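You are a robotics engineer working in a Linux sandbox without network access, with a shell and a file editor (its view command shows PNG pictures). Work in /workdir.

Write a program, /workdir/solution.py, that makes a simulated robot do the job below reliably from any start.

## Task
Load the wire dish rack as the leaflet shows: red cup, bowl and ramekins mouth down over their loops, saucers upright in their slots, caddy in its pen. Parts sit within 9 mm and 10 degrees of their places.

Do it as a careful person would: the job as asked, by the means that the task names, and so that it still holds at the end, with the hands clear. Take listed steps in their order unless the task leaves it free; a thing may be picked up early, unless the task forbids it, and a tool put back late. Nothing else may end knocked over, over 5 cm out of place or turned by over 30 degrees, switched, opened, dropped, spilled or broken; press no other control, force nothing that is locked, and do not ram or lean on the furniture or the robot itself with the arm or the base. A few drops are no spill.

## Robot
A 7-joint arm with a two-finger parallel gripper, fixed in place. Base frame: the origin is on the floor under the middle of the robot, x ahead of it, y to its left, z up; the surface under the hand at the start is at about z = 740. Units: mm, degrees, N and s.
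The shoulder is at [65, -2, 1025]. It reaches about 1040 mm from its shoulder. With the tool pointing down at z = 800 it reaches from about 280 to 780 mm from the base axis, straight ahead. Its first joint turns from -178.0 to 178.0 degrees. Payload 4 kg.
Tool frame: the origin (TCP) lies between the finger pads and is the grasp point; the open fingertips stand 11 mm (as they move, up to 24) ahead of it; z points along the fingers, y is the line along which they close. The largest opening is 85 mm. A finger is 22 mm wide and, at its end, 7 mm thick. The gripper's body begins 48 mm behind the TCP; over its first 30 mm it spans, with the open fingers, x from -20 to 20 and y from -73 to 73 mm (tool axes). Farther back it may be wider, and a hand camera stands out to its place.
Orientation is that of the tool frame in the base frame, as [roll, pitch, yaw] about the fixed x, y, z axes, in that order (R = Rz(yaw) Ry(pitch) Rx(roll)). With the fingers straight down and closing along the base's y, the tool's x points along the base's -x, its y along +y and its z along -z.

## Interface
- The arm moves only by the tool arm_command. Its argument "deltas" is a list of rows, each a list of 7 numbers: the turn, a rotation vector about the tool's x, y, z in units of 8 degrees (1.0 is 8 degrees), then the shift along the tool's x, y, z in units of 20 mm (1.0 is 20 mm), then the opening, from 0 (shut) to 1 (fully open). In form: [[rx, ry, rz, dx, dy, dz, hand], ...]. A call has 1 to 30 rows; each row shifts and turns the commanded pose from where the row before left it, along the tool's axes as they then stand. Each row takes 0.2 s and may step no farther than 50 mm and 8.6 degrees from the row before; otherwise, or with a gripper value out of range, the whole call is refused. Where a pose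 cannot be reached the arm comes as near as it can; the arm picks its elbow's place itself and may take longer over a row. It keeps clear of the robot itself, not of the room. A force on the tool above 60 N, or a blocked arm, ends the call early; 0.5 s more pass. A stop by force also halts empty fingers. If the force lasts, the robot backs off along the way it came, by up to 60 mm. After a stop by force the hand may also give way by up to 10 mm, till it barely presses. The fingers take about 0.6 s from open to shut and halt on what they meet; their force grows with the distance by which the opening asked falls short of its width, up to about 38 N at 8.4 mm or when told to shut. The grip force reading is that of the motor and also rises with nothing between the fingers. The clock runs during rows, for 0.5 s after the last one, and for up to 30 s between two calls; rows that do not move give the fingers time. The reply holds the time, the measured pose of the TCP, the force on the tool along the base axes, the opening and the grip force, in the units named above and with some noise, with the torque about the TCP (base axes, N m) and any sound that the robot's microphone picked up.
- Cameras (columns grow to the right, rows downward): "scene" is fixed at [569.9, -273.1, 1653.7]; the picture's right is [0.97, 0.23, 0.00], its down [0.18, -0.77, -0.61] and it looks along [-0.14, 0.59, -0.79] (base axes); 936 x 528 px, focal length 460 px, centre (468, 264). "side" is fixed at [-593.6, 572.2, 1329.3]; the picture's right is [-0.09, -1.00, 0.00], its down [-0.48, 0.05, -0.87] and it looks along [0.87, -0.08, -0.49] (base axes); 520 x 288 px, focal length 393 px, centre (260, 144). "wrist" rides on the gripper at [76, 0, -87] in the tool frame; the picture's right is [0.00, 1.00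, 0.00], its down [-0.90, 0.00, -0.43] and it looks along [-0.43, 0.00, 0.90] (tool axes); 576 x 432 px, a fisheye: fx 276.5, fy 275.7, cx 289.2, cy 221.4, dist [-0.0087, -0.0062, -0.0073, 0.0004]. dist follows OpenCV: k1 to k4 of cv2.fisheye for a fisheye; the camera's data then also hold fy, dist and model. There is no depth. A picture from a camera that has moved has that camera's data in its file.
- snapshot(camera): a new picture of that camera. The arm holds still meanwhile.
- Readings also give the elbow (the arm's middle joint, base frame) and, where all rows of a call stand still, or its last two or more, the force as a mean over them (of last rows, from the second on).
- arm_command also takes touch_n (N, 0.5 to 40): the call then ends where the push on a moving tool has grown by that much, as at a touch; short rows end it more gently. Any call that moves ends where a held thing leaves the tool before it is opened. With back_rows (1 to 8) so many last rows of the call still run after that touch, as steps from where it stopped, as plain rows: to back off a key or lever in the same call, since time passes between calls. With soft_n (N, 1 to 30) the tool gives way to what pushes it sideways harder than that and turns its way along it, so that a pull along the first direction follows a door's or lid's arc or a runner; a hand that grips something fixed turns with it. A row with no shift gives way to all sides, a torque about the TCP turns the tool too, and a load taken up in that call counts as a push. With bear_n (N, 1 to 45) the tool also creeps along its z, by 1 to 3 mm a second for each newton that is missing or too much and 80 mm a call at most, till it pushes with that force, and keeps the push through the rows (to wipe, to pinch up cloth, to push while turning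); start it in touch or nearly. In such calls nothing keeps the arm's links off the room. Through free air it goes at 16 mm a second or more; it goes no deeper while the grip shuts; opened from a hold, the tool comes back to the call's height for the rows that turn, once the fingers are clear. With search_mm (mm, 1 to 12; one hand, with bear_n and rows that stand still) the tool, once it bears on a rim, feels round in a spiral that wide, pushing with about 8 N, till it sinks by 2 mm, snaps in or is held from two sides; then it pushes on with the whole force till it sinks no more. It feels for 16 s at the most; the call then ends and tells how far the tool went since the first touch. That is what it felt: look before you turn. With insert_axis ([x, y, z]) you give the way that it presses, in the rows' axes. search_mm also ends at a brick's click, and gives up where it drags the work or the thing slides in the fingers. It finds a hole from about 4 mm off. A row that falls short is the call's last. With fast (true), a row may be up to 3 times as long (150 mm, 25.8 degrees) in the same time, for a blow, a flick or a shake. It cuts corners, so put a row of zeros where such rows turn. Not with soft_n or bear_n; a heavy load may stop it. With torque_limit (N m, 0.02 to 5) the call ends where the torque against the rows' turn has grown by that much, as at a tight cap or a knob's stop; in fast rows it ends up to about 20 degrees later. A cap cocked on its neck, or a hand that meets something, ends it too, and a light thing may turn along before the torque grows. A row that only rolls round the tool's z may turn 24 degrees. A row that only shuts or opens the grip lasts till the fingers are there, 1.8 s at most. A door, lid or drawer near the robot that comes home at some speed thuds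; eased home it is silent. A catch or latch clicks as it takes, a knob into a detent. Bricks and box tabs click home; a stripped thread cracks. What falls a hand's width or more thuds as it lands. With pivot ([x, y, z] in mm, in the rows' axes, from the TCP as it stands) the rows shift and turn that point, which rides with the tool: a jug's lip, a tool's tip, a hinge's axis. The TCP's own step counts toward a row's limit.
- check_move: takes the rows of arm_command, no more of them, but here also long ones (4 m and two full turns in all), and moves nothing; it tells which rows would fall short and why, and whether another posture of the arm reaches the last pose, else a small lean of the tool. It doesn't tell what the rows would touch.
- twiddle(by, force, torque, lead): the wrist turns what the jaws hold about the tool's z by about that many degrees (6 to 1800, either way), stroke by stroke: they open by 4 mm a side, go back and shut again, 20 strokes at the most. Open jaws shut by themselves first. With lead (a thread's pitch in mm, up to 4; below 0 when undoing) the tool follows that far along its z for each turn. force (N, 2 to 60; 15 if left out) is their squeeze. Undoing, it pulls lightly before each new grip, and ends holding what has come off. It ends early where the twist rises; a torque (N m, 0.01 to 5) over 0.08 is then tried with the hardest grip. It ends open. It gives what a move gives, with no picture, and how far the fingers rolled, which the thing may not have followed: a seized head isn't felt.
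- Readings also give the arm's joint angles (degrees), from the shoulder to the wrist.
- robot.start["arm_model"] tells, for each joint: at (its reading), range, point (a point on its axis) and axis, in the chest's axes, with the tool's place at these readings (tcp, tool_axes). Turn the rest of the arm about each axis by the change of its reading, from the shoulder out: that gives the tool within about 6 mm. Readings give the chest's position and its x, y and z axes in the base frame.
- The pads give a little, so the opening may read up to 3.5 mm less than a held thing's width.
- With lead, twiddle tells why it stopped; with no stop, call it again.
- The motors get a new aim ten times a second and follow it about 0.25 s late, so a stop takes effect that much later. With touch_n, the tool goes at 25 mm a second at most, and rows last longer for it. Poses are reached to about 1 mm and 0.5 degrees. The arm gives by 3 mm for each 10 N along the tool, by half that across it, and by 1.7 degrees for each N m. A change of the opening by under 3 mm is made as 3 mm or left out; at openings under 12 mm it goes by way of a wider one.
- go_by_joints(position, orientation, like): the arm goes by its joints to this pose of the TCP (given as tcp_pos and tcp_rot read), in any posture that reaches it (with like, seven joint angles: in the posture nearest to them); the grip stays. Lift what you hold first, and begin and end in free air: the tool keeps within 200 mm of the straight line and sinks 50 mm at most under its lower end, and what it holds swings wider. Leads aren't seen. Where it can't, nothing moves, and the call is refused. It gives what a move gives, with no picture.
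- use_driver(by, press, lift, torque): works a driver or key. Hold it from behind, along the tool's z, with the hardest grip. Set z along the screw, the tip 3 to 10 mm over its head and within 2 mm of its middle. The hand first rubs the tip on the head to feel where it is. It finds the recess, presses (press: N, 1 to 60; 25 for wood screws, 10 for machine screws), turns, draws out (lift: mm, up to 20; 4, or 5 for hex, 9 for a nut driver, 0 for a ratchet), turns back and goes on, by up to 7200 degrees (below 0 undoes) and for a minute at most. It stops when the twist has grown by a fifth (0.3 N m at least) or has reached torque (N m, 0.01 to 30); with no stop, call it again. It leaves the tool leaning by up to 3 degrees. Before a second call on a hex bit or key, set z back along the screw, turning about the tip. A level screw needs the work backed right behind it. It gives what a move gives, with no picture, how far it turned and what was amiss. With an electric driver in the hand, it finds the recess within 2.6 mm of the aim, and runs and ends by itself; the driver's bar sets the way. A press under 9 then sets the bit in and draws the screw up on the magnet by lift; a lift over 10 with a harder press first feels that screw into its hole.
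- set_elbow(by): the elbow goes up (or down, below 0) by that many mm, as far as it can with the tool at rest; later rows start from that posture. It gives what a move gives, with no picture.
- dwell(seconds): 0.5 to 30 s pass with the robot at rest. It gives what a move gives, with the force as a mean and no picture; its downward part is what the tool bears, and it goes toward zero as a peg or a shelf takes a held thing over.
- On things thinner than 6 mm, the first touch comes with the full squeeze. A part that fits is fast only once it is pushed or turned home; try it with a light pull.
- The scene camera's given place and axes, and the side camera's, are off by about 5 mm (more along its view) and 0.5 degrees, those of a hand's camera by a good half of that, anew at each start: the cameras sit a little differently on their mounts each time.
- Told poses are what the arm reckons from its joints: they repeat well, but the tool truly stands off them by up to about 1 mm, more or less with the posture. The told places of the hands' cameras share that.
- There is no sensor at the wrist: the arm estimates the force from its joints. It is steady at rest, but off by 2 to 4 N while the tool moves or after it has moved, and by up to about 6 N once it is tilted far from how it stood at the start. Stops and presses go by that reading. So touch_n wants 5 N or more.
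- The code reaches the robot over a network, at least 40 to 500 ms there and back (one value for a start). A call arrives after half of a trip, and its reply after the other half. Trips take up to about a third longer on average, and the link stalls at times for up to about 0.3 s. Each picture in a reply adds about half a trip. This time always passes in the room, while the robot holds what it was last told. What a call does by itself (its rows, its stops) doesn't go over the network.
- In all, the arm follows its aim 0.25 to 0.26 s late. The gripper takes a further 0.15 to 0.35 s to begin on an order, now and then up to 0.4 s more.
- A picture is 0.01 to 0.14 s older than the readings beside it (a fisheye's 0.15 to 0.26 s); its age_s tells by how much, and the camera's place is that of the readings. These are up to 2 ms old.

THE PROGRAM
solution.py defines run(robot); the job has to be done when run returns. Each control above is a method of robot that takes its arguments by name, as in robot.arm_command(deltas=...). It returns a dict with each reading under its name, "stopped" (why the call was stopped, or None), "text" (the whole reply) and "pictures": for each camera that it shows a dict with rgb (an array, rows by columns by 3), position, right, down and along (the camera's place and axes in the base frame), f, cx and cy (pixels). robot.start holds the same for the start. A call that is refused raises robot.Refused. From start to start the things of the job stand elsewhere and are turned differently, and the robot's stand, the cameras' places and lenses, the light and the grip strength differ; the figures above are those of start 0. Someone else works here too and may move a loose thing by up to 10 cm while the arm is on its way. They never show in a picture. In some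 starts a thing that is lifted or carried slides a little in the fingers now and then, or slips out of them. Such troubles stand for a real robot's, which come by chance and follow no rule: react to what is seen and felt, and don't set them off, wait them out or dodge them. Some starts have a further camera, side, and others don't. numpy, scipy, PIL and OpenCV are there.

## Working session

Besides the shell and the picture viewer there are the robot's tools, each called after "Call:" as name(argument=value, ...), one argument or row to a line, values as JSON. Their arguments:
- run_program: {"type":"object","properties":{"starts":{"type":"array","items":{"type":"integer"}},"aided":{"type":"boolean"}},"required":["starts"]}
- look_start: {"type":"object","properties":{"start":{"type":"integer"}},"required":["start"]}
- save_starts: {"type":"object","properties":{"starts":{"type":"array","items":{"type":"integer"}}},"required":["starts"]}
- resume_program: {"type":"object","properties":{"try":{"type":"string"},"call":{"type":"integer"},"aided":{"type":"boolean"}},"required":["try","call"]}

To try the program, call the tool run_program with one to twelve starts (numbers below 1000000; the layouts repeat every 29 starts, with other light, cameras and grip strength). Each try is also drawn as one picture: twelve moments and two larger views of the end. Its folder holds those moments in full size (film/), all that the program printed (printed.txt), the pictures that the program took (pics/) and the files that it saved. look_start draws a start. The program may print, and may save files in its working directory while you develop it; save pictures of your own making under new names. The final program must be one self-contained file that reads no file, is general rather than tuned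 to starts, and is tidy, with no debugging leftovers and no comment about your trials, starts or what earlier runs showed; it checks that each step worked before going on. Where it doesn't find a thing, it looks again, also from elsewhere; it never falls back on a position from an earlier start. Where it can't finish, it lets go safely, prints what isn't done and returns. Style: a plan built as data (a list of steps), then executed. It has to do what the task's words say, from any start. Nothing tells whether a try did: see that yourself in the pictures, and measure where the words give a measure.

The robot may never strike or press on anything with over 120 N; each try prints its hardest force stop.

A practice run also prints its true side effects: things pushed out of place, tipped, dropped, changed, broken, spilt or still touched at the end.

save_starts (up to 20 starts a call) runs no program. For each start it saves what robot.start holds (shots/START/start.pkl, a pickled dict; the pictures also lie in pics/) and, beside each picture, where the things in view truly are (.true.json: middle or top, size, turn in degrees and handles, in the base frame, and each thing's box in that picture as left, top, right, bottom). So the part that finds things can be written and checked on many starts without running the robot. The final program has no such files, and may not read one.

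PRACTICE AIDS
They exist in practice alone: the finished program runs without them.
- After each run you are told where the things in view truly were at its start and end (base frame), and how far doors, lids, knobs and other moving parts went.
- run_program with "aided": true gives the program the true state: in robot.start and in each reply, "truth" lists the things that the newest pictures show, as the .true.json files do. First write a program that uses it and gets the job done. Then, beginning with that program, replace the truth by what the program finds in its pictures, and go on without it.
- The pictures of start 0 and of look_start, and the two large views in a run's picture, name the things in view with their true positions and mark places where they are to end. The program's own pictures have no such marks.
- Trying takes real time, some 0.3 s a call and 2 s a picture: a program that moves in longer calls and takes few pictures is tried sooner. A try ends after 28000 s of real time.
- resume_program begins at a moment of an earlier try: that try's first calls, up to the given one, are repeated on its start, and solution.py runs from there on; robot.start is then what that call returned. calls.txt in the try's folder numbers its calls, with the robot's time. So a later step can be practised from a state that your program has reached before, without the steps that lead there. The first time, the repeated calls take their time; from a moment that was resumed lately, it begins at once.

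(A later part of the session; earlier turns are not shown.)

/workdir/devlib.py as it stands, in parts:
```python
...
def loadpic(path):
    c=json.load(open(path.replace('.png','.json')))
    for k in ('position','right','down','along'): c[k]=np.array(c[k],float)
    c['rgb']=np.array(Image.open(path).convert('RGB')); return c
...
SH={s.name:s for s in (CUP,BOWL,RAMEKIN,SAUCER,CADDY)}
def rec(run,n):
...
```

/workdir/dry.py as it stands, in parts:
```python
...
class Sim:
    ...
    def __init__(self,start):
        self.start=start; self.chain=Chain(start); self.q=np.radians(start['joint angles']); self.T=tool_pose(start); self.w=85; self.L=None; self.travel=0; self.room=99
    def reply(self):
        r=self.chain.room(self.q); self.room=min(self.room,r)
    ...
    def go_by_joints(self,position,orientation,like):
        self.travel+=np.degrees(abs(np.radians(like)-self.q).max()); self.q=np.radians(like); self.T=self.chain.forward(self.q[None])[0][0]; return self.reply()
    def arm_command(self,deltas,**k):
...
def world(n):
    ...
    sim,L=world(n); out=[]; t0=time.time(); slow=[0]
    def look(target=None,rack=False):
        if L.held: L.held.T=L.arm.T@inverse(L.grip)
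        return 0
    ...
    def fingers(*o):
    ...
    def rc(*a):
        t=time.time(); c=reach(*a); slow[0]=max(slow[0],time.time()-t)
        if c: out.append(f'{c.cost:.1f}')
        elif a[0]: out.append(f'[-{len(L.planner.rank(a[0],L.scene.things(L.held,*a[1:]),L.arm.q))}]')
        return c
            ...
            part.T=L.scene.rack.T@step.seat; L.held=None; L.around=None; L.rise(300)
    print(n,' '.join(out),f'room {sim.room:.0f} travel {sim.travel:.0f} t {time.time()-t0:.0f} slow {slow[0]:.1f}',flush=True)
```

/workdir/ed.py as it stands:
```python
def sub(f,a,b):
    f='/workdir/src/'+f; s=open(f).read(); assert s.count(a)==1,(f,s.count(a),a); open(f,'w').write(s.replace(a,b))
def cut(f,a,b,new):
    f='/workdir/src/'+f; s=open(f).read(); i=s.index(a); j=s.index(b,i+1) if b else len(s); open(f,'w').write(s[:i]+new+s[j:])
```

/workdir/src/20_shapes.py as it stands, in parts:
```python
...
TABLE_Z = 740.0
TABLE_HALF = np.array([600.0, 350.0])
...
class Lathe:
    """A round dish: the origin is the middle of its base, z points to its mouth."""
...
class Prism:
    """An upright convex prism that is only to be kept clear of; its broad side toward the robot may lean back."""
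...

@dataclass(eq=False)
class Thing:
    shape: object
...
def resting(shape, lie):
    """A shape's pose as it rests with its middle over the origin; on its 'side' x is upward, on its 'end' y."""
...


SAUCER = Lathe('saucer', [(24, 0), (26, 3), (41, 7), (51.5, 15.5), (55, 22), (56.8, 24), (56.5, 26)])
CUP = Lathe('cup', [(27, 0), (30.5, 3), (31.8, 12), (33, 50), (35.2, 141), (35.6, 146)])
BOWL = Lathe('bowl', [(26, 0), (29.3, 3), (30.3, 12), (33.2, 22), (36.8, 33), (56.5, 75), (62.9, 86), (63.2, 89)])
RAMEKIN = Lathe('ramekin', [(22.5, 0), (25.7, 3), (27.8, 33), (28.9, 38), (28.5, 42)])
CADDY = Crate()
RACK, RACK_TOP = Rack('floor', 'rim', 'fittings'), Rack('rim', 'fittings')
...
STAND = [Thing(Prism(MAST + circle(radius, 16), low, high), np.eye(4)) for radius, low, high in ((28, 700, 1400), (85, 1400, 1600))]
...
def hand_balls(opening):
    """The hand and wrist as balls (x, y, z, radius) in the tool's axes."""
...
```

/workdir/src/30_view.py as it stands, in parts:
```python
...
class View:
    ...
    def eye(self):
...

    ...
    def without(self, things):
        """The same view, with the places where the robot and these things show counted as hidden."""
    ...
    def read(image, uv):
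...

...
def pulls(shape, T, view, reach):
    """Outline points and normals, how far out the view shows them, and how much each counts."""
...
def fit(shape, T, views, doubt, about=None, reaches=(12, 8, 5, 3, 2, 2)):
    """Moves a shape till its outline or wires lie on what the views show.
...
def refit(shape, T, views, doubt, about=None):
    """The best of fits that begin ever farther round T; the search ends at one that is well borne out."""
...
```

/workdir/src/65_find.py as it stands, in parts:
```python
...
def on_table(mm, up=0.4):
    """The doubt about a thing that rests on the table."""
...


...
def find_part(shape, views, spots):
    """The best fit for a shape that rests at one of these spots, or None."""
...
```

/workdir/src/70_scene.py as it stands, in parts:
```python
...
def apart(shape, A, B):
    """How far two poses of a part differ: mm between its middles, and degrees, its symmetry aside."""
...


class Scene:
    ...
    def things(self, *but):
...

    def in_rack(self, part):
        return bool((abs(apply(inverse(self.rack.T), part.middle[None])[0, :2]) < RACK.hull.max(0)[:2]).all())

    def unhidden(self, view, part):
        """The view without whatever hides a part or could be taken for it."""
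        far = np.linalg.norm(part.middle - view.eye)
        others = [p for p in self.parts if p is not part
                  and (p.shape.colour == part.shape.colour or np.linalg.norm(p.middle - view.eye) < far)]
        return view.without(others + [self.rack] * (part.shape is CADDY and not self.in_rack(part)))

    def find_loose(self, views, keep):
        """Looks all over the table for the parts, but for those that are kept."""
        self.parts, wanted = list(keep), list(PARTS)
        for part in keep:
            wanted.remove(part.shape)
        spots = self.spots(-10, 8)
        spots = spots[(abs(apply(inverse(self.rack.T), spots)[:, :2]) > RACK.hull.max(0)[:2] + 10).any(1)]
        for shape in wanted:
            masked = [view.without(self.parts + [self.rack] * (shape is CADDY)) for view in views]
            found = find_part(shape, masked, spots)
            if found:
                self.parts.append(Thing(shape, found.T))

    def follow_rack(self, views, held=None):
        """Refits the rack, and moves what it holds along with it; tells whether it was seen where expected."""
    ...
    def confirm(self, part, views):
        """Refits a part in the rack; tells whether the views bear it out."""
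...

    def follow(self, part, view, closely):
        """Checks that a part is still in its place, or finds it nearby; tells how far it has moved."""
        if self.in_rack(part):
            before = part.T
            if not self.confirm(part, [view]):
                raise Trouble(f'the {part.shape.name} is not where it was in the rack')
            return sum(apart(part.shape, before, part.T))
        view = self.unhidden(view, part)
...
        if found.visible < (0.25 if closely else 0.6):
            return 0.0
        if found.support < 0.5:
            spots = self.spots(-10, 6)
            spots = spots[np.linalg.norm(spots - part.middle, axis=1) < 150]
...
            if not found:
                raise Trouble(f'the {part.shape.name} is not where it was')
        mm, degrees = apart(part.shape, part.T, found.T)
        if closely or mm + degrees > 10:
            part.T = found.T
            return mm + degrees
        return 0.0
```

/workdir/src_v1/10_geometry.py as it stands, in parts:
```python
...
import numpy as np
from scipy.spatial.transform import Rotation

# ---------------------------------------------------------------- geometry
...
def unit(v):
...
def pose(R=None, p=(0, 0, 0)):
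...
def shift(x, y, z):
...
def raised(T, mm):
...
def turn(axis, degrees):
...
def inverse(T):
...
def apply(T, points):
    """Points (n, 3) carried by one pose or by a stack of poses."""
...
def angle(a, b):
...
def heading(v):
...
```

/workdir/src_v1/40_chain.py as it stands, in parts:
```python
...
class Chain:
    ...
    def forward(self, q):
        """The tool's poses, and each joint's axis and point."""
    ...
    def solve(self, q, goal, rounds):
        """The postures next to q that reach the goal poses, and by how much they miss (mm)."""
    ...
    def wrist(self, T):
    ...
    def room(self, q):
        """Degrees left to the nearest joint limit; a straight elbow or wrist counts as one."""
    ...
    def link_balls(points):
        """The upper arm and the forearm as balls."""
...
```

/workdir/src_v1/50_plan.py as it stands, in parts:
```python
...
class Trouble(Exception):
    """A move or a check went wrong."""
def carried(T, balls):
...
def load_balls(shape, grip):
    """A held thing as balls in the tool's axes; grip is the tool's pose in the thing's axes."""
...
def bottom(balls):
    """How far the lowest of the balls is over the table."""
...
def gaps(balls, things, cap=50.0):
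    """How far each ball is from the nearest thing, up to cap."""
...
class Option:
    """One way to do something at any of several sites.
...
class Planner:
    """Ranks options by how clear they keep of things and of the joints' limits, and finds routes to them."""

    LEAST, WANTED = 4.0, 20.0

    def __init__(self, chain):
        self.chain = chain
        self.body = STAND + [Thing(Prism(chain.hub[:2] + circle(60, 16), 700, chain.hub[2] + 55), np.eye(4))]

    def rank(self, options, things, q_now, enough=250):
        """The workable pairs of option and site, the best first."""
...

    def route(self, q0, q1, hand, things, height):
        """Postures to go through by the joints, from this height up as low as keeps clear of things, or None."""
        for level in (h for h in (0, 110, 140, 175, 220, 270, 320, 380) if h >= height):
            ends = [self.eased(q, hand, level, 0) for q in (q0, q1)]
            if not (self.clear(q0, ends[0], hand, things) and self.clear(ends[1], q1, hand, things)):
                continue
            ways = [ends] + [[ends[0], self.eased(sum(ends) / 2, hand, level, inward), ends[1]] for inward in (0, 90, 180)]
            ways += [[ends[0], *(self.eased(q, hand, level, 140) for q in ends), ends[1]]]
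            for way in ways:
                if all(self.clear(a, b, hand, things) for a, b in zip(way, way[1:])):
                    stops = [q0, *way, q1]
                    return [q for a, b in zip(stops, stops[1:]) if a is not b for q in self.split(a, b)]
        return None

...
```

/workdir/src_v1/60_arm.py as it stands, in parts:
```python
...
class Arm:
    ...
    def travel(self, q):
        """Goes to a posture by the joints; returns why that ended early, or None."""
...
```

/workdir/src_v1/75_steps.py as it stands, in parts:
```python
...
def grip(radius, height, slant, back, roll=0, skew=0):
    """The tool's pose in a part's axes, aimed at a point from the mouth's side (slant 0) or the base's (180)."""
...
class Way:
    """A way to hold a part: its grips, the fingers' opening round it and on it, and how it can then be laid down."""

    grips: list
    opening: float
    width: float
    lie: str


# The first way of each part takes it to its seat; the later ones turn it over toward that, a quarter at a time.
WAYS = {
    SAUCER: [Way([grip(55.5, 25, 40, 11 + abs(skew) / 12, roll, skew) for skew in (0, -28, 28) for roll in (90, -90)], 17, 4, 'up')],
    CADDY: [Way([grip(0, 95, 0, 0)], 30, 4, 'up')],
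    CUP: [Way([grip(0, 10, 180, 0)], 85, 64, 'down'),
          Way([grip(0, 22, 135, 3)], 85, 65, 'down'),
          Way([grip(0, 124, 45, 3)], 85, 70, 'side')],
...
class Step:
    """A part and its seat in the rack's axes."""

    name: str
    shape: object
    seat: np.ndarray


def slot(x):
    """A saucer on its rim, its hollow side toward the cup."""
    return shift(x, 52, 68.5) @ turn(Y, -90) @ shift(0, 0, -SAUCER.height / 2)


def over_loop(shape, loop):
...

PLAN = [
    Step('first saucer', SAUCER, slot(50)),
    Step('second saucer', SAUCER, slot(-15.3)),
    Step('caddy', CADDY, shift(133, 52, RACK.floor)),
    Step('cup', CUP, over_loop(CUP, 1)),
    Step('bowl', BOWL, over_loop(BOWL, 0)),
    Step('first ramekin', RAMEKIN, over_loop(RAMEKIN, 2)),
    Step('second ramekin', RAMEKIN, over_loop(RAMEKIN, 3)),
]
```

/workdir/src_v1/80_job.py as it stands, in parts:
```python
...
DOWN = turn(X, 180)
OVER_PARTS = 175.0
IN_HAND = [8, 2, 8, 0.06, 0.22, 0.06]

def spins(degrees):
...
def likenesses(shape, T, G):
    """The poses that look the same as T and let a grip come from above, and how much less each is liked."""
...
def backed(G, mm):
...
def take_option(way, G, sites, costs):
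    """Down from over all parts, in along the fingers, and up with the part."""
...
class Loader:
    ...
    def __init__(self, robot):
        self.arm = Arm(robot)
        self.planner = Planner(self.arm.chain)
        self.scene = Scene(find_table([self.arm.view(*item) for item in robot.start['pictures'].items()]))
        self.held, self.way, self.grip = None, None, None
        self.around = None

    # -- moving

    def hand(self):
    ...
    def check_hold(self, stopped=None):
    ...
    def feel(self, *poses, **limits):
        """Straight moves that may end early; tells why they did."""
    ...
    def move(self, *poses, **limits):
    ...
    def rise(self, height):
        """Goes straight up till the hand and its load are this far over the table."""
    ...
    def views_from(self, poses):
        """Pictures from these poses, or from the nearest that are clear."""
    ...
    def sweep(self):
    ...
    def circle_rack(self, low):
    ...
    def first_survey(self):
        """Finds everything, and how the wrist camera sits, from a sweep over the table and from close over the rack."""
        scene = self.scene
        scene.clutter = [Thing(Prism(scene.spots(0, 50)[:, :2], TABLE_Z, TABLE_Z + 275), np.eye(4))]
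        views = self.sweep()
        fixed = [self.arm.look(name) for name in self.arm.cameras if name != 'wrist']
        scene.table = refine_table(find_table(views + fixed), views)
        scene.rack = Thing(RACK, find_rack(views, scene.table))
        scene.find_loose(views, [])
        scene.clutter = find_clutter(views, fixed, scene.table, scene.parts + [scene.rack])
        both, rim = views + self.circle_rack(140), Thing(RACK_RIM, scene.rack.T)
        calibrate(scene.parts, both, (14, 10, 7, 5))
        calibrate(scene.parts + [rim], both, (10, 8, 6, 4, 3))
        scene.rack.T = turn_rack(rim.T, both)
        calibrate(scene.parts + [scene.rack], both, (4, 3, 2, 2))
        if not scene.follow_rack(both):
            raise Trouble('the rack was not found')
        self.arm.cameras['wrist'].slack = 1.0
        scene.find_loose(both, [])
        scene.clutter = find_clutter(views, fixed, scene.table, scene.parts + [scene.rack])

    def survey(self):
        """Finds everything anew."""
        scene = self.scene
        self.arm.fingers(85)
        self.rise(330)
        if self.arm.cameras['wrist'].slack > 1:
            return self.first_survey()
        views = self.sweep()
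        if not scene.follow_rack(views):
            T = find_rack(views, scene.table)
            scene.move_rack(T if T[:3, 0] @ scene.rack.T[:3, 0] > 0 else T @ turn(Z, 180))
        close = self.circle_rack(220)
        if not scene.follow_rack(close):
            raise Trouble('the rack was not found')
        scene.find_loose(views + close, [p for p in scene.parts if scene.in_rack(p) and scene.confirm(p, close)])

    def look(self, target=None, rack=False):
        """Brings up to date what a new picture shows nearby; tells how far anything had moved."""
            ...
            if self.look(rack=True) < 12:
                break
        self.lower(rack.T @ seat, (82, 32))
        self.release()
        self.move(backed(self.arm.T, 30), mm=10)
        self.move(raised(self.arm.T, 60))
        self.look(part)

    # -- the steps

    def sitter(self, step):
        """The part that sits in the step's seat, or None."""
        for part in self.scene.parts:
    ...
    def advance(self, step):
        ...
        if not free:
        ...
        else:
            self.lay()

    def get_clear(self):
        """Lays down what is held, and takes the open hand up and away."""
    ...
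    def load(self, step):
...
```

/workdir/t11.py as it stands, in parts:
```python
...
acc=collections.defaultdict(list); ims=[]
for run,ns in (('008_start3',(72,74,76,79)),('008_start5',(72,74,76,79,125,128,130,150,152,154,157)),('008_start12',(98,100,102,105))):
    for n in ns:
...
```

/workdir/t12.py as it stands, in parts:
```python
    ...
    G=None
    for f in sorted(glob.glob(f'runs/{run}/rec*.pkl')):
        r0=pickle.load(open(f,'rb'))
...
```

```bash
cd /workdir && cat > t13.py <<'EOF'
from devlib import *
name=sys.argv[1]; shape=SH[name]; data=[]
for run in ('008_start3','008_start5','008_start12'):
    for f in sorted(glob.glob(f'runs/{run}/rec*.pkl')):
        r0=pickle.load(open(f,'rb'))
        if r0['cam']!='wrist' or r0['n']<22: continue
        for t in r0['truth']:
            if t['name'].endswith(name) and (t['tilt']<=0 or t['tilt']>=180) and np.linalg.norm(np.subtract(t['centre'],r0['pic']['position']))<(260 if name!='cup' else 300):
                r=rec(run,r0['n']); T=shift(*t['centre'])@turn(Y,t['tilt'])@shift(0,0,-shape.height/2)
                o=[p for p in r['things'] if np.linalg.norm(p.middle-t['centre'])>20 and p.shape.colour=='red']
                v=r['view'].without(o); fo=fit(shape,T,[v],[1,1,1,0,0,0],reaches=(3,2))
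                if fo.support>.85 and fo.visible>.4: data.append((v,T,t['tilt'],r0['held'] is not None))
print(len(data),sum(d[2]>90 for d in data),sum(d[3] for d in data))
prof=shape.profile.copy(); H0=shape.height
if len(sys.argv)>2: prof=np.array(eval(sys.argv[2]),float)
p0=prof.copy()
for it in range(4):
    s=Lathe(name,prof); n=len(prof); A=np.eye(2*n)*2; g=-2*(prof-p0).T.ravel(); res=[]
    A[n,n]=A[-1,-1]=1e6
    for v,T,_,_ in data:
        P,N,off,w,c=pulls(s,T,v,2.5); Q=apply(inverse(T),P); Nl=N@T[:3,:3]
        B=np.array([np.interp(Q[:,2],prof[:,1],e) for e in np.eye(n)]).T
        nr=(unit(Q[:,:2])*Nl[:,:2]).sum(1)
        J=np.hstack([B*nr[:,None],B*Nl[:,2:]]); K=N
        w=w*.3; S=np.linalg.inv(K.T@(K*w[:,None])+np.eye(3)/.8**2); M=J.T@(K*w[:,None])
        A+=J.T@(J*w[:,None])-M@S@M.T; g+=J.T@(w*off)-M@S@(K.T@(w*off)); res.append((w*(off-K@S@(K.T@(w*off)))**2).sum()/w.sum())
    d=np.linalg.solve(A,g).reshape(2,n).T; prof=prof+d; print(np.sqrt(np.mean(res)).round(3),prof.round(1).tolist())
EOF
python t13.py ramekin '[(22.5,0),(25.7,3),(26.3,10),(27.8,33),(28.9,38),(28.5,42)]'; python t13.py cup; python t13.py bowl
```

```text
92 31 42
0.374 [[23.8, -0.0], [25.7, 2.2], [26.5, 10.0], [28.0, 33.1], [29.0, 38.3], [28.8, 42.0]]
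0.292 [[24.2, -0.0], [25.7, 2.1], [26.5, 10.0], [28.0, 33.0], [29.0, 38.1], [28.9, 42.0]]
0.277 [[24.3, -0.0], [25.8, 2.3], [26.5, 10.0], [28.1, 33.0], [29.0, 38.1], [29.0, 42.0]]
0.274 [[24.4, -0.0], [25.9, 2.5], [26.5, 10.0], [28.1, 33.0], [29.0, 38.1], [29.0, 42.0]]
94 83 23
0.392 [[27.6, 0.0], [30.2, 2.3], [31.7, 12.0], [33.0, 50.0], [35.4, 141.0], [35.9, 146.0]]
0.344 [[27.8, -0.0], [30.2, 2.1], [31.7, 12.1], [32.9, 50.0], [35.5, 140.9], [36.0, 146.0]]
0.336 [[27.9, -0.0], [30.2, 2.1], [31.7, 12.1], [32.9, 50.0], [35.6, 140.9], [36.1, 146.0]]
0.333 [[27.9, -0.0], [30.2, 2.1], [31.7, 12.1], [32.9, 50.0], [35.6, 140.9], [36.1, 146.0]]
33 21 17
0.387 [[26.5, -0.0], [29.3, 2.6], [30.3, 12.0], [33.2, 22.0], [36.9, 33.0], [56.4, 75.1], [63.2, 86.4], [63.5, 89.0]]
0.353 [[26.7, -0.0], [29.4, 2.5], [30.3, 12.0], [33.3, 22.0], [36.9, 33.0], [56.3, 75.1], [63.3, 86.5], [63.6, 89.0]]
0.342 [[26.9, -0.0], [29.4, 2.5], [30.3, 12.0], [33.3, 22.0], [36.9, 33.0], [56.3, 75.1], [63.3, 86.5], [63.7, 89.0]]
0.34 [[26.9, -0.0], [29.4, 2.5], [30.3, 12.0], [33.3, 22.0], [36.9, 33.0], [56.3, 75.1], [63.3, 86.4], [63.7, 89.0]]
```

```bash
cd /workdir && python - <<'EOF'
from ed import *
sub('20_shapes.py',"[(27, 0), (30.5, 3), (31.8, 12), (33, 50), (35.2, 141), (35.6, 146)]","[(27.9, 0), (30.2, 2.1), (31.7, 12), (32.9, 50), (35.6, 141), (36.1, 146)]")
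sub('20_shapes.py',"[(26, 0), (29.3, 3), (30.3, 12), (33.2, 22), (36.8, 33), (56.5, 75), (62.9, 86), (63.2, 89)]","[(26.9, 0), (29.4, 2.5), (30.3, 12), (33.3, 22), (36.9, 33), (56.3, 75), (63.3, 86.4), (63.7, 89)]")
sub('20_shapes.py',"[(22.5, 0), (25.7, 3), (27.8, 33), (28.9, 38), (28.5, 42)]","[(24.4, 0), (25.9, 2.5), (26.5, 10), (28.1, 33), (29, 38), (29, 42)]")
sub('10_geometry.py',"from scipy.spatial.transform import Rotation\n","from scipy.sparse import csr_matrix\nfrom scipy.sparse.csgraph import dijkstra\nfrom scipy.spatial.transform import Rotation\n")
sub('50_plan.py','"""Ranks options by how clear they keep of things and of the joints\' limits, and finds routes to them."""','"""Ranks options by how clear they keep of things and of the joints\' limits."""')
cut('50_plan.py','    def route(self',None,'''
class Router:
    """Finds routes by the joints for one hand, with its load, among things.

    risk(tool poses, their height over the table) tells how much a route should shun each pose.
    """

    SIDES, LEVELS = np.arange(-180.0, 181, 30), np.arange(28.0, 440, 27)
    WANTED = 35.0

    def __init__(self, planner, hand, things, risk):
        self.chain, self.things, self.body, self.risk = planner.chain, things, planner.body, risk
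        self.hand = hand[np.unique(np.c_[np.round(hand[:, :3] / 11), hand[:, 3] > 20], axis=0, return_index=True)[1]]

    def weigh(self, q):
        """For each posture: the TCP's place, the gap to whatever is nearest, and the toll for a mm of the way."""
        T, _, points = self.chain.forward(q)
        balls = carried(T, self.hand)
        low = (balls[..., 2] - balls[..., 3]).min(1) - TABLE_Z
        gap = np.min([gaps(balls, self.things + self.body, self.WANTED).min(1), low + 8, 2 * self.chain.room(q),
                      gaps(self.chain.link_balls(points), self.things + STAND, self.WANTED).min(1)], axis=0)
        return T[:, :3, 3], gap, 1 + ((self.WANTED - gap) / 8) ** 2 + 300 * (gap < 8) + self.risk(T, low)

    @staticmethod
    def length(p0, q0, p1, q1):
        return np.linalg.norm(p1 - p0, axis=-1) + 120 * abs(q1 - q0).max(-1) + 1e-3

    def lattice(self, q0, q1):
        """Postures by stage of the way, distance from the base and level."""
        p = self.chain.forward(np.array([q0, q1]))[0][:, :3, 3] - self.chain.hub
        radii, bearings = np.hypot(p[:, 0], p[:, 1]), np.unwrap(np.arctan2(p[:, 1], p[:, 0]))
        count = 2 + int(max(np.hypot(np.ptp(radii), radii.mean() * np.ptp(bearings)) / 32, abs(q1 - q0).max() / 0.16))
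        q = np.linspace(q0, q1, count)
        T = self.chain.forward(q)[0]
        balls = carried(T, self.hand)
        floor = T[:, 2, 3] - (balls[..., 2] - balls[..., 3]).min(1) + TABLE_Z
        r, t = np.linspace(*radii, count)[:, None, None] + self.SIDES[:, None], np.linspace(*bearings, count)[:, None, None]
        goals = np.tile(T[:, None, None], (1, len(self.SIDES), len(self.LEVELS), 1, 1))
        goals[..., 0, 3], goals[..., 1, 3] = self.chain.hub[0] + r * np.cos(t), self.chain.hub[1] + r * np.sin(t)
        goals[..., 2, 3] = floor[:, None, None] + self.LEVELS
        return self.chain.solve(np.repeat(q, goals[0].size // 16, axis=0), goals.reshape(-1, 4, 4), 5)[0], goals.shape[:3]

    def cheapest(self, q0, q1):
        """The postures of the cheapest way through the lattice."""
        q, shape = self.lattice(q0, q1)
        p, _, toll = self.weigh(q)
        index = np.arange(len(q)).reshape(shape)
        padded = np.pad(index, 1, constant_values=-1)
        steps = [step for step in itertools.product((0, -1), (-1, 0, 1), (-1, 0, 1)) if any(step)]
        b = np.concatenate([np.roll(padded, step, (0, 1, 2))[1:-1, 1:-1, 1:-1].ravel() for step in steps])
        a, b = np.tile(index.ravel(), len(steps))[b >= 0], b[b >= 0]
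        graph = csr_matrix((self.length(p[a], q[a], p[b], q[b]) * (toll[a] + toll[b]), (a, b)), (len(q), len(q)))
        first, last = (stage[abs(q[stage] - end).sum(1).argmin()]
                       for stage, end in ((index[0, len(self.SIDES) // 2], q0), (index[-1, len(self.SIDES) // 2], q1)))
        before, way = dijkstra(graph, indices=first, return_predecessors=True)[1], [last]
        while way[-1] != first:
            way.append(before[way[-1]])
        return np.vstack([q0, q[way[::-1]], q1])

    def leg(self, q0, q1):
        """A plain joint move's cost and its least gap; one that strays far from its straight line has no gap."""
        q = np.linspace(q0, q1, 3 + int(abs(q1 - q0).max() / 0.03))
        p, gap, toll = self.weigh(q)
        strays = np.linalg.norm(p - np.linspace(p[0], p[-1], len(p)), axis=1).max() > 150 or p[:, 2].min() < p[[0, -1], 2].min() - 30
        return self.length(p[:-1], q[:-1], p[1:], q[1:]) @ (toll[:-1] + toll[1:]) / 2, -np.inf if strays else gap.min()

    def route(self, q0, q1):
        """The few postures to go through from q0 to q1, or None."""
        way = self.cheapest(q0, q1)
        costs, clearances = np.array([self.leg(a, b) for a, b in zip(way, way[1:])]).T
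        if clearances.min() < min(6, *self.weigh(way[[0, -1]])[1]) - 2:
            return None
        at, stops = 0, []
        while at < len(way) - 1:
            for to in range(len(way) - 1, at, -1):
                cost, gap = self.leg(way[at], way[to])
                if cost < 1.04 * costs[at:to].sum() + 60 and gap >= min(25, clearances[at:to].min() - 2):
                    break
            at = to
            stops.append(way[to])
        return stops
''')
sub('75_steps.py','''    """A way to hold a part: its grips, the fingers' opening round it and on it, and how it can then be laid down."""

    grips: list
    opening: float
    width: float
    lie: str
''','''    """A way to hold a part: its grips, the fingers' opening round it and on it, and how it can then be laid down.

    With cage, the open fingers can then swing round the part to the next grip.
    """

    grips: list
    opening: float
    width: float
    lie: str
    cage: bool = False
''')
cut('75_steps.py',"    CADDY: [","@dataclass(eq=False)\nclass Step",'''    CADDY: [Way([grip(0, 95, 0, 0)], 30, 4, 'up'),
            Way([grip(14, 95, 48, 0, roll) for roll in (0, 180)], 30, 4, 'up'),
            Way([turn(Z, 90) @ grip(30, 55, 48, 0, roll) for roll in (0, 180)], 78, 55, 'up'),
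            Way([turn(Z, 90) @ grip(28, 20, 135, 0, roll) for roll in (0, 180)], 78, 53, 'end')],
    CUP: [Way([grip(0, 10, 180, 0)], 85, 64, 'down'),
          Way([grip(0, 22, 135, 3)], 85, 65, 'down', cage=True),
          Way([grip(0, 124, 45, 3)], 85, 70, 'side', cage=True)],
    BOWL: [Way([grip(0, -2, 180, 0)], 85, 62, 'down'),
           Way([grip(0, 12, 128, 8)], 85, 66, 'down', cage=True),
           Way([grip(61.5, 88, 28, 0, roll) for roll in (90, -90)], 28, 4, 'side')],
    RAMEKIN: [Way([grip(0, 6, 180, 0)], 72, 54, 'down'),
              Way([grip(0, 16, 138, 6)], 76, 56, 'down', cage=True),
              Way([grip(0, 27, 48, 6)], 76, 57, 'side', cage=True)],
}


''')
cut('75_steps.py','''    """A part and its seat in the rack's axes."""''','def slot','''    """A part, its seat in the rack's axes, and from how high over that it is lowered."""

    name: str
    shape: object
    seat: np.ndarray
    hover: float


''')
cut('75_steps.py','PLAN = [',None,'''PLAN = [
    Step('first saucer', SAUCER, slot(50), 90),
    Step('second saucer', SAUCER, slot(-15.3), 90),
    Step('caddy', CADDY, shift(133, 52, RACK.floor), 60),
    Step('cup', CUP, over_loop(CUP, 1), 95),
    Step('bowl', BOWL, over_loop(BOWL, 0), 62),
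    Step('first ramekin', RAMEKIN, over_loop(RAMEKIN, 2), 60),
    Step('second ramekin', RAMEKIN, over_loop(RAMEKIN, 3), 60),
]

''')
EOF
cat src/80_job.py | sed -n 1,40p >/dev/null; grep -n "def \|^class" src/80_job.py | head -50
```

```text
10:def spins(degrees):
14:def likenesses(shape, T, G):
21:def backed(G, mm):
25:def take_option(way, G, sites, costs):
31:class Loader:
34:    def __init__(self, robot):
43:    def hand(self):
47:    def check_hold(self, stopped=None):
53:    def feel(self, *poses, **limits):
59:    def move(self, *poses, **limits):
64:    def reach(self, options, *but):
78:    def rise(self, height):
86:    def views_from(self, poses):
98:    def sweep(self):
103:    def circle_rack(self, low):
108:    def first_survey(self):
129:    def survey(self):
145:    def look(self, target=None, rack=False):
158:    def measure_grip(self, view):
168:    def take_options(self, part, way, step):
180:    def approach(self, part, step):
198:    def pick(self, part, step):
219:    def lower(self, goal, heights):
238:    def release(self):
242:    def lay_option(self, after, caged):
260:    def lay(self, stay=True):
280:    def seat_option(self, step, G):
284:    def seat(self, step):
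302:    def sitter(self, step):
311:    def advance(self, step):
324:    def get_clear(self):
336:    def recover(self, trouble):
345:    def load(self, step):
356:    def inspect(self):
369:def run(robot):
```

```bash
cd /workdir && python - <<'EOF'
from ed import *
f='70_scene.py'
cut(f,'    def in_rack(self, part):','    def unhidden(','''    def inset(self, P):
        """How far points lie inside the table's edges."""
        return (TABLE_HALF - abs(apply(inverse(self.table), P)[:, :2])).min(1)

    def off_rack(self, P):
        """How far points lie outside the rack, seen from above."""
        return (abs(apply(inverse(self.rack.T), P)[:, :2]) - RACK.hull.max(0)[:2]).max(1)

    def in_rack(self, part):
        return self.off_rack(part.middle[None])[0] < 0

''')
sub(f,"        spots = spots[(abs(apply(inverse(self.rack.T), spots)[:, :2]) > RACK.hull.max(0)[:2] + 10).any(1)]\n","        spots = spots[self.off_rack(spots) > 10]\n")
cut(f,'    def follow(self, part',None,'''    def follow(self, part, view, closely):
        """Checks that a part is still in its place, or finds it nearby; tells how far it has moved, or None."""
        before = part.T
        if self.in_rack(part):
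            return sum(apart(part.shape, before, part.T)) if self.confirm(part, [view]) else None
        view = self.unhidden(view, part)
        found = refit(part.shape, part.T, [view], on_table(10))
        if found.visible < (0.25 if closely else 0.6):
            return 0.0
        if found.support < 0.6:
            spots = self.spots(-10, 6)
            spots = spots[(np.linalg.norm(spots - part.middle, axis=1) < 150) & (self.off_rack(spots) > 10)]
            found = find_part(part.shape, [view], spots)
            if not found:
                return None
        moved = sum(apart(part.shape, before, found.T))
        if closely or moved > 10 and found.support > 0.75:
            part.T = found.T
            return moved
        return 0.0

''')
f='80_job.py'
sub(f,'''def take_option(way, G, sites, costs):
    """Down from over all parts, in along the fingers, and up with the part."""
    lift = OVER_PARTS - bottom(carried(sites[0] @ backed(G, 60), hand_balls(way.opening)))
    return Option([(backed(G, 60), max(0, lift)), (backed(G, 60), 0), (G, 0), (G, 50)], way.opening, sites, costs)
''','''def take_option(way, G, sites, costs, lift):
    """Down from over all parts, in along the fingers, and up with the part."""
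    over = OVER_PARTS - bottom(carried(sites[0] @ backed(G, 60), hand_balls(way.opening)))
    return Option([(backed(G, 60), max(0, over)), (backed(G, 60), 0), (G, 0), (G, lift)], way.opening, sites, costs)
''')
sub(f,"OVER_PARTS = 175.0\n","OVER_PARTS, OVER_RACK, OVER_TABLE = 175.0, 100.0, 30.0\n")
sub(f,"        self.around = None\n\n    # -- moving","        self.around, self.surveys = None, 0\n\n    # -- moving")
cut(f,'    def reach(self','    def rise(','''    def risk(self, T, low):
        """The empty hand keeps over all parts; a load keeps low, and off the rack and the table's edges."""
        if not self.held:
            return np.maximum(0, OVER_PARTS - low) / 15
        P = (T @ inverse(self.grip) @ shift(0, 0, self.held.shape.height / 2))[:, :3, 3]
        return ((P[:, 2] - TABLE_Z) / 30 + 15 * np.maximum(0, 1 - self.scene.inset(P) / 140) ** 2
                + np.clip(2 - self.scene.off_rack(P) / 20, 0, 2))

    def reach(self, options, *but):
        """Goes to the start of the best option to which there is a route; returns that choice, or None."""
        router = Router(self.planner, self.hand(), self.scene.things(self.held), self.risk)
        choices = self.planner.rank(options, self.scene.things(self.held, *but), self.arm.q)
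        for choice in choices[:3] + choices[3:60:10]:
            route = router.route(self.arm.q, choice.q)
            if route:
                for q in route:
                    stopped = self.arm.travel(q)
                    self.check_hold(stopped)
                    if stopped:
                        raise Trouble(stopped)
                return choice
        return None

''')
cut(f,'    def sweep(self','    def circle_rack(','''    def sweep(self):
        """Pictures along the table, each time from other places."""
        aside, radius = ((0, 520), (9, 460), (-9, 580))[self.surveys % 3]
        self.surveys += 1
        middle = heading(self.scene.table[:3, 3]) + aside
        headings = sorted(middle + np.array([-48, -16, 16, 48]), reverse=bool(heading(self.arm.T[:3, 3]) > middle))
        return self.views_from(turn(Z, a) @ shift(radius, 0, 1120) @ turn(Z, 90) @ DOWN for a in headings)

''')
sub(f,'''        scene = self.scene
        scene.clutter = [Thing(Prism(scene.spots''','''        scene, camera = self.scene, self.arm.cameras['wrist']
        scene.rack, scene.parts, camera.mount = None, [], np.eye(4)
        scene.clutter = [Thing(Prism(scene.spots''')
sub(f,"        self.arm.cameras['wrist'].slack = 1.0\n","        camera.slack = 1.0\n")
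sub(f,'''        self.arm.fingers(85)
        self.rise(330)
''','''        self.rise(330)
        if self.arm.opening < 80:
            self.arm.fingers(85)
''')
cut(f,'    def look(self','    # -- the steps','''    def look(self, target=None, rack=False):
        """Brings up to date what a new picture shows nearby; tells how far anything had moved."""
        scene, view = self.scene, self.arm.look()
        moves, before = [self.measure_grip(view) if self.held else 0.0], scene.rack.T
        if rack and not scene.follow_rack([view], self.held):
            raise Trouble('the rack is not where it was')
        if target:
            moves.append(scene.follow(target, view, True))
            if moves[-1] is None:
                raise Trouble(f'the {target.shape.name} is not where it was')
        moves += [scene.follow(p, view, False) or 0.0 for p in scene.parts
                  if p not in (self.held, target) and not scene.in_rack(p) and np.linalg.norm(p.middle - view.eye) < 450]
        return max(moves + [sum(apart(CADDY, before, scene.rack.T))])

    def measure_grip(self, view):
        """Finds how the held part sits in the fingers now; tells how far it has slid."""
        part, tool = self.held, self.arm.T
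        before = part.T = tool @ inverse(self.grip)
        found = refit(part.shape, before, [self.scene.unhidden(view, part)], IN_HAND, tool)
        if found.visible > 0.15 and found.support > 0.5:
            part.T, self.grip = found.T, inverse(found.T) @ tool
        return sum(apart(part.shape, before, part.T))

    # -- picking up

    def take_options(self, part, way, step):
        options = []
        for G in way.grips:
            sites, costs = likenesses(part.shape, part.T, G)
            costs += angle(G[:3, 2], way.grips[0][:3, 2]) / 10
            if len(sites) and len(way.grips) > 1 and way is WAYS[part.shape][0]:
                later = self.planner.rank([self.seat_option(step, G)], self.scene.things(part), self.arm.q)
                costs += later[0].cost if later else 20
            if len(sites):
                options.append(take_option(way, G, sites, costs, self.lift(part)))
        return options

    def lift(self, part):
        return OVER_RACK if self.scene.in_rack(part) else OVER_TABLE

    def approach(self, part, step):
        """Brings the open hand round the part, looking on the way; returns the way and the grip."""
        for _ in range(5):
            for way in WAYS[part.shape]:
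                choice = self.reach(self.take_options(part, way, step), part)
                if choice:
                    break
            else:
                raise Trouble(f'there is no clear way to the {part.shape.name}')
            part.T, G = choice.site, choice.option.path[-1][0]
            if self.look(part) < 12:
                self.move(part.T @ backed(G, 60), opening=way.opening)
                if self.look(part) < 12:
                    self.move(part.T @ G, mm=8, touch_n=10)
                    return way, G
                self.rise(OVER_PARTS)
        raise Trouble(f'the {part.shape.name} does not keep still')

    def pick(self, part, step):
        """Takes the part and lifts it."""
        if self.around:
            (self.way, G), self.around = self.around, None
            self.move(part.T @ G, opening=self.way.opening)
        else:
            self.way, G = self.approach(part, step)
        moved = self.look(part)
        if moved > 25:
            raise Trouble(f'the {part.shape.name} moved from between the fingers')
        if moved > 2:
            self.move(part.T @ G)
        self.arm.fingers(0)
        if abs(self.arm.opening - self.way.width) > 8 or self.arm.opening < 0.8:
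            raise Trouble(f'the fingers missed the {part.shape.name}')
        self.held, self.grip = part, inverse(part.T) @ self.arm.T
        self.move(raised(self.arm.T, self.lift(part)), mm=10)
        self.look()

    # -- putting down

    def bring(self, option, rack=False):
        """Carries the held part over the best site of option(), anew while things move; returns the site."""
        for _ in range(4):
            choice = self.reach([option()])
            if not choice:
                raise Trouble(f'there is no clear way to put the {self.held.shape.name} down')
            site = inverse(self.scene.rack.T) @ choice.site
            if self.look(rack=rack) < 12:
                break
        return self.scene.rack.T @ site

    def lower(self, goal, hover):
        """Sets the held part down at the goal by touch, and sees that it got there; else it tries again."""
        part = self.held
        for offset in ((0, 0), (0, 0), (0, 0), (3, 0), (-3, 0), (0, 3), (0, -3)):
            aim = shift(*self.scene.rack.T[:3, :2] @ offset) @ goal
            self.move(raised(aim @ self.grip, hover), mm=10)
            self.feel(raised(aim @ self.grip, -1.5), mm=3.5, touch_n=7)
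            self.look()
            mm, degrees = apart(part.shape, part.T, goal)
            if mm < 5.5 and degrees < 7:
                return
            self.move(raised(self.arm.T, 15), mm=10)
            self.look()
            hover = max(10, part.middle[2] - Thing(part.shape, goal).middle[2])
        raise Trouble(f'the {part.shape.name} does not come down in its place')

    def release(self):
        self.arm.fingers(self.arm.opening + 6, self.way.opening)
        self.held = None

    def lay_option(self, after, caged):
        """The free spots of the table at which the held part can be laid down and taken the next way."""
        part, scene, N = self.held, self.scene, after.grips[0]
        spots = scene.spots(part.shape.radius + 50, 30)
        spots = spots[gaps(np.c_[spots + 10 * Z, np.zeros(len(spots))], scene.things(part), 200) > part.shape.radius + 15]
        poses = spins(range(0, 360, 20)) @ resting(part.shape, self.way.lie)
        sites = np.concatenate([shift(*spot) @ poses for spot in spots])
        costs = np.linalg.norm(spots - part.middle, axis=1) / 150 + 5 * np.maximum(0, 1 - scene.inset(spots) / 180) ** 2
        costs = np.repeat(costs, len(poses))
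        margin = np.c_[part.shape.hull, np.full(len(part.shape.hull), 20)]
        path = [(self.grip, OVER_TABLE), (self.grip, 0)]
        if caged:
            return Option(path + [(N, 0), (N, OVER_TABLE)], max(self.way.opening, after.opening), sites, costs, margin)
        if after is not self.way:
            take = take_option(after, N, sites, costs, OVER_TABLE)
            takes = self.planner.rank([take], scene.things(part), self.arm.q, len(sites) * 3)
            takes = {take.site.tobytes(): take for take in reversed(takes)}.values()
            sites, costs = np.reshape([take.site for take in takes], (-1, 4, 4)), np.array([take.cost for take in takes])
        return Option(path + [(backed(self.grip, 45), 0), (backed(self.grip, 45), 80)], self.way.opening, sites, costs, margin)

    def lay(self, stay):
        """Lays the held part on the table; with stay, the open hand keeps round it so that it cannot roll off."""
        part = self.held
        laid = resting(part.shape, self.way.lie)
        after = next(way for way in WAYS[part.shape] if len(likenesses(part.shape, laid, way.grips[0])[0]))
        site = self.bring(lambda: self.lay_option(after, stay))
        self.lower(site, OVER_TABLE - 5)
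        self.release()
        part.T = site
        self.look(part)
        if stay:
            self.around = (after, after.grips[0])
        else:
            self.move(backed(self.arm.T, 45))

    def seat_option(self, step, G):
        sites, costs = likenesses(step.shape, self.scene.rack.T @ step.seat, G)
        path = [(G, step.hover), (G, 0), (backed(G, 30), 0), (backed(G, 30), 60)]
        return Option(path, WAYS[step.shape][0].opening, sites, costs)

    def seat(self, step):
        """Puts the held part into its seat in the rack."""
        part = self.held
        self.lower(self.bring(lambda: self.seat_option(step, self.grip), rack=True), step.hover - 5)
        self.release()
        away = backed(self.arm.T, 30)
        self.move(away, raised(away, 60), mm=12)
        self.look(part)

''')
sub(f,"            self.lay()\n","            self.lay(self.way.cage)\n")
cut(f,'    def get_clear(self','    def load(self','''    def get_clear(self):
        """Lays down what is held, and takes the open hand back and up."""
        self.around = None
        if self.held:
            self.rise(self.lift(self.held))
            self.look()
            self.lay(stay=False)
        else:
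            if self.arm.asked == 0:
                self.arm.fingers(self.way.opening)
            if bottom(carried(self.arm.T, self.hand())) < OVER_PARTS - 20:
                self.feel(backed(self.arm.T, 55), mm=10)
        self.rise(OVER_PARTS)

    def let_go(self):
        """Sets what is held down on whatever is under it."""
        self.arm.move(raised(self.arm.T, -bottom(carried(self.arm.T, self.hand())) - 10), mm=4, touch_n=7)
        self.release()

    def recover(self, trouble):
        """Frees the hand and finds everything anew."""
        for attempt in range(4):
            print(f'Looking again: {trouble}')
            try:
                if self.held and attempt == 3:
                    self.let_go()
                self.get_clear()
                return self.survey()
            except Trouble as further:
                trouble = further

''')
EOF
sed -i 's/def look(target=None,rack=False):/def look(target=None,rack=False):/; s/L.want=sys._getframe(1).f_locals\[.way.\].width/L.want=L.way.width/' dry.py
python - <<'EOF'
s=open('/workdir/dry.py').read()
s=s.replace("""        self.travel+=np.degrees(abs(np.radians(like)-self.q).max());""","""        L=self.L; self.calls+=1; qs=np.linspace(self.q,np.radians(like),25); T=self.chain.forward(qs)[0]; b=carried(T,L.hand())
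        self.gap=min(self.gap,gaps(b,L.scene.things(L.held)+L.planner.body).min())
        if L.held:
            P=(T@inverse(L.grip)@shift(0,0,L.held.shape.height/2))[:,:3,3]; self.edge=min(self.edge,L.scene.inset(P).min()); lb=carried(T,load_balls(L.held.shape,L.grip))
            self.high=max(self.high,(lb[...,2].min(1)-740).max())
        self.travel+=np.degrees(abs(np.radians(like)-self.q).max());""")
s=s.replace("self.room=99\n","self.room=99; self.calls=0; self.gap=99; self.edge=999; self.high=0\n")
s=s.replace("""        if c: out.append(f'{c.cost:.1f}')""","""        if c: out.append(f'{c.cost:.0f}'+(f'^{sim.high/10:.0f}' if sim.high else '')); sim.high=0""")
s=s.replace("f'room {sim.room:.0f} travel {sim.travel:.0f}","f'room {sim.room:.0f} gap {sim.gap:.0f} edge {sim.edge:.0f} calls {sim.calls} travel {sim.travel:.0f}")
open('/workdir/dry.py','w').write(s)
EOF
export OMP_NUM_THREADS=1; (python dry.py 3 12 9 > o1.txt 2>&1 & python dry.py 5 0 23 > o2.txt 2>&1; wait); cat o1.txt o2.txt
```

```text
3 |sau 2 1^11 |sau 1 1^11 |cad 0 1^16 |cup 0 2^4 1^3 0^11 |bow 1 2^3 1 1^3 0^8 |ram 2 2^3 1^3 1^8 |ram 1 1^3 1^3 1^8 room 13 gap 13 edge 95 calls 74 travel 2083 t 9 slow 0.5
12 |sau 2 1^11 |sau 1 1^11 |cad 0 0^14 |cup 0 2^3 1^3 0^11 |bow 0 2^3 1 1^3 0^8 |ram 1 2^4 1^3 0^13 |ram 1 1^3 1^3 1^13 room 12 gap 15 edge 118 calls 72 travel 2151 t 8 slow 0.6
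9 |sau 2 1^11 |sau 1 1^11 |cad 0 1^16 |cup 0 4^6 1^3 1^11 |bow 0 10^3 3 2^3 0^8 |ram 1 4^3 1^3 1^13 |ram 1 1^3 1^3 0^13 room 11 gap 13 edge 36 calls 69 travel 2100 t 10 slow 0.8
5 |sau 2 1^11 |sau 2 1^11 |cad 0 0^16 |cup 0 1^3 1^3 0^11 |bow 0 2^3 1 1^3 0^8 |ram 2 2^6 1^3 1^8 |ram 1 1^3 1^3 1^8 room 13 gap 13 edge 58 calls 75 travel 2168 t 8 slow 0.5
0 |sau 1 1^11 |sau 2 1^11 |cad 1 0^14 |cup 0 4^3 1^3 0^11 |bow 0 7^11 1 1^3 0^13 |ram 2 3^3 1^3 1^13 |ram 1 2^3 1^3 1^13 room 8 gap 9 edge 104 calls 74 travel 2340 t 13 slow 1.2
23 |sau 6 6^11 |sau 8 8^11 |cad 1 0^8 |cup 1 2^3 1^3 2^11 |bow 1 2^3 1 1^5 0^16 |ram 1 1^3 1^3 1^13 |ram 0 1^3 1^3 1^10 room 7 gap 9 edge 83 calls 70 travel 2534 t 9 slow 0.5
```

```bash
cd /workdir && cat > t14.py <<'EOF'
from dry import *
for n in (23,24):
  sim,L=world(n); print(n,L.scene.rack.T[:3,3],heading(L.scene.rack.T[:3,0]))
  for step in PLAN[:2]:
    for G in WAYS[SAUCER][0].grips:
        c=L.planner.rank([L.seat_option(step,G)],L.scene.things(),L.arm.q)
        if c: 
            T=c[0].site@G; print(step.name,G[:3,2].round(1),G[:3,0].round(1),round(c[0].cost,1),np.degrees(c[0].q).round(),'dip',T[:3,2].round(2),'reach',np.linalg.norm(L.arm.chain.wrist(T)-L.arm.chain.hub).round())
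        else: print(step.name,G[:3,2].round(1),None)
EOF
python t14.py
```

```text
23 [ 438. -165.  740.] -4.9999999999949996
first saucer [-0.6  0.  -0.8] [-0.  1.  0.] 5.2 [ -57.   26.    0.  133.  -88.   57. -158.] dip [ 0.8   0.31 -0.52] reach 297.0
first saucer [-0.6  0.  -0.8] [-0. -1.  0.] 5.7 [-57.  26.   0. 133. -88.  57.  22.] dip [ 0.8   0.31 -0.52] reach 297.0
first saucer [-0.6  0.5 -0.7] [0.3 0.9 0.4] 3.1 [ -56.   27.    0.  127.  -76.   62. -148.] dip [ 0.72  0.47 -0.52] reach 331.0
first saucer [-0.6  0.5 -0.7] [-0.3 -0.9 -0.4] 3.8 [-56.  27.   0. 127. -76.  62.  32.] dip [ 0.72  0.47 -0.52] reach 331.0
first saucer [-0.6 -0.5 -0.7] None
first saucer [-0.6 -0.5 -0.7] None
second saucer [-0.6  0.  -0.8] [-0.  1.  0.] 7.0 [ -70.   28.    0.  137.  -78.   64. -156.] dip [ 0.8   0.36 -0.48] reach 281.0
second saucer [-0.6  0.  -0.8] [-0. -1.  0.] 7.6 [-70.  28.   0. 137. -78.  64.  24.] dip [ 0.8   0.36 -0.48] reach 281.0
second saucer [-0.6  0.5 -0.7] [0.3 0.9 0.4] 4.4 [ -69.   33.    0.  128.  -67.   73. -146.] dip [ 0.73  0.56 -0.39] reach 333.0
second saucer [-0.6  0.5 -0.7] [-0.3 -0.9 -0.4] 5.1 [-69.  33.   0. 128. -67.  73.  34.] dip [ 0.73  0.56 -0.39] reach 333.0
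second saucer [-0.6 -0.5 -0.7] None
second saucer [-0.6 -0.5 -0.7] None
24 [ 438. -227.  740.] -175.99999999982396
first saucer [-0.6  0.  -0.8] [-0.  1.  0.] 2.3 [ -6.  53.  25.  65.  17. 103. -68.] dip [-0.75 -0.25 -0.61] reach 612.0
first saucer [-0.6  0.  -0.8] [-0. -1.  0.] 3.2 [ -6.  53.  25.  65.  17. 103. 112.] dip [-0.75 -0.25 -0.61] reach 612.0
first saucer [-0.6  0.5 -0.7] [0.3 0.9 0.4] 1.3 [-19.  47.   0.  69.  32.  99. -51.] dip [-0.66 -0.32 -0.68] reach 593.0
first saucer [-0.6  0.5 -0.7] [-0.3 -0.9 -0.4] 2.4 [-20.  47.   0.  69.  32.  99. 129.] dip [-0.66 -0.32 -0.68] reach 593.0
first saucer [-0.6 -0.5 -0.7] [-0.3  0.9 -0.4] 3.1 [-24.  50.   0.  62.  17. 108. -90.] dip [-0.68 -0.   -0.74] reach 617.0
first saucer [-0.6 -0.5 -0.7] [ 0.3 -0.9  0.4] 4.0 [-24.  50.   0.  62.  17. 108.  90.] dip [-0.68 -0.   -0.74] reach 617.0
second saucer [-0.6  0.  -0.8] None
second saucer [-0.6  0.  -0.8] None
second saucer [-0.6  0.5 -0.7] [0.3 0.9 0.4] 2.6 [ -3.  55.  24.  58.  23. 100. -50.] dip [-0.65 -0.45 -0.61] reach 634.0
second saucer [-0.6  0.5 -0.7] [-0.3 -0.9 -0.4] 3.6 [ -3.  55.  24.  59.  23. 100. 130.] dip [-0.65 -0.45 -0.61] reach 634.0
second saucer [-0.6 -0.5 -0.7] None
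second saucer [-0.6 -0.5 -0.7] None
```

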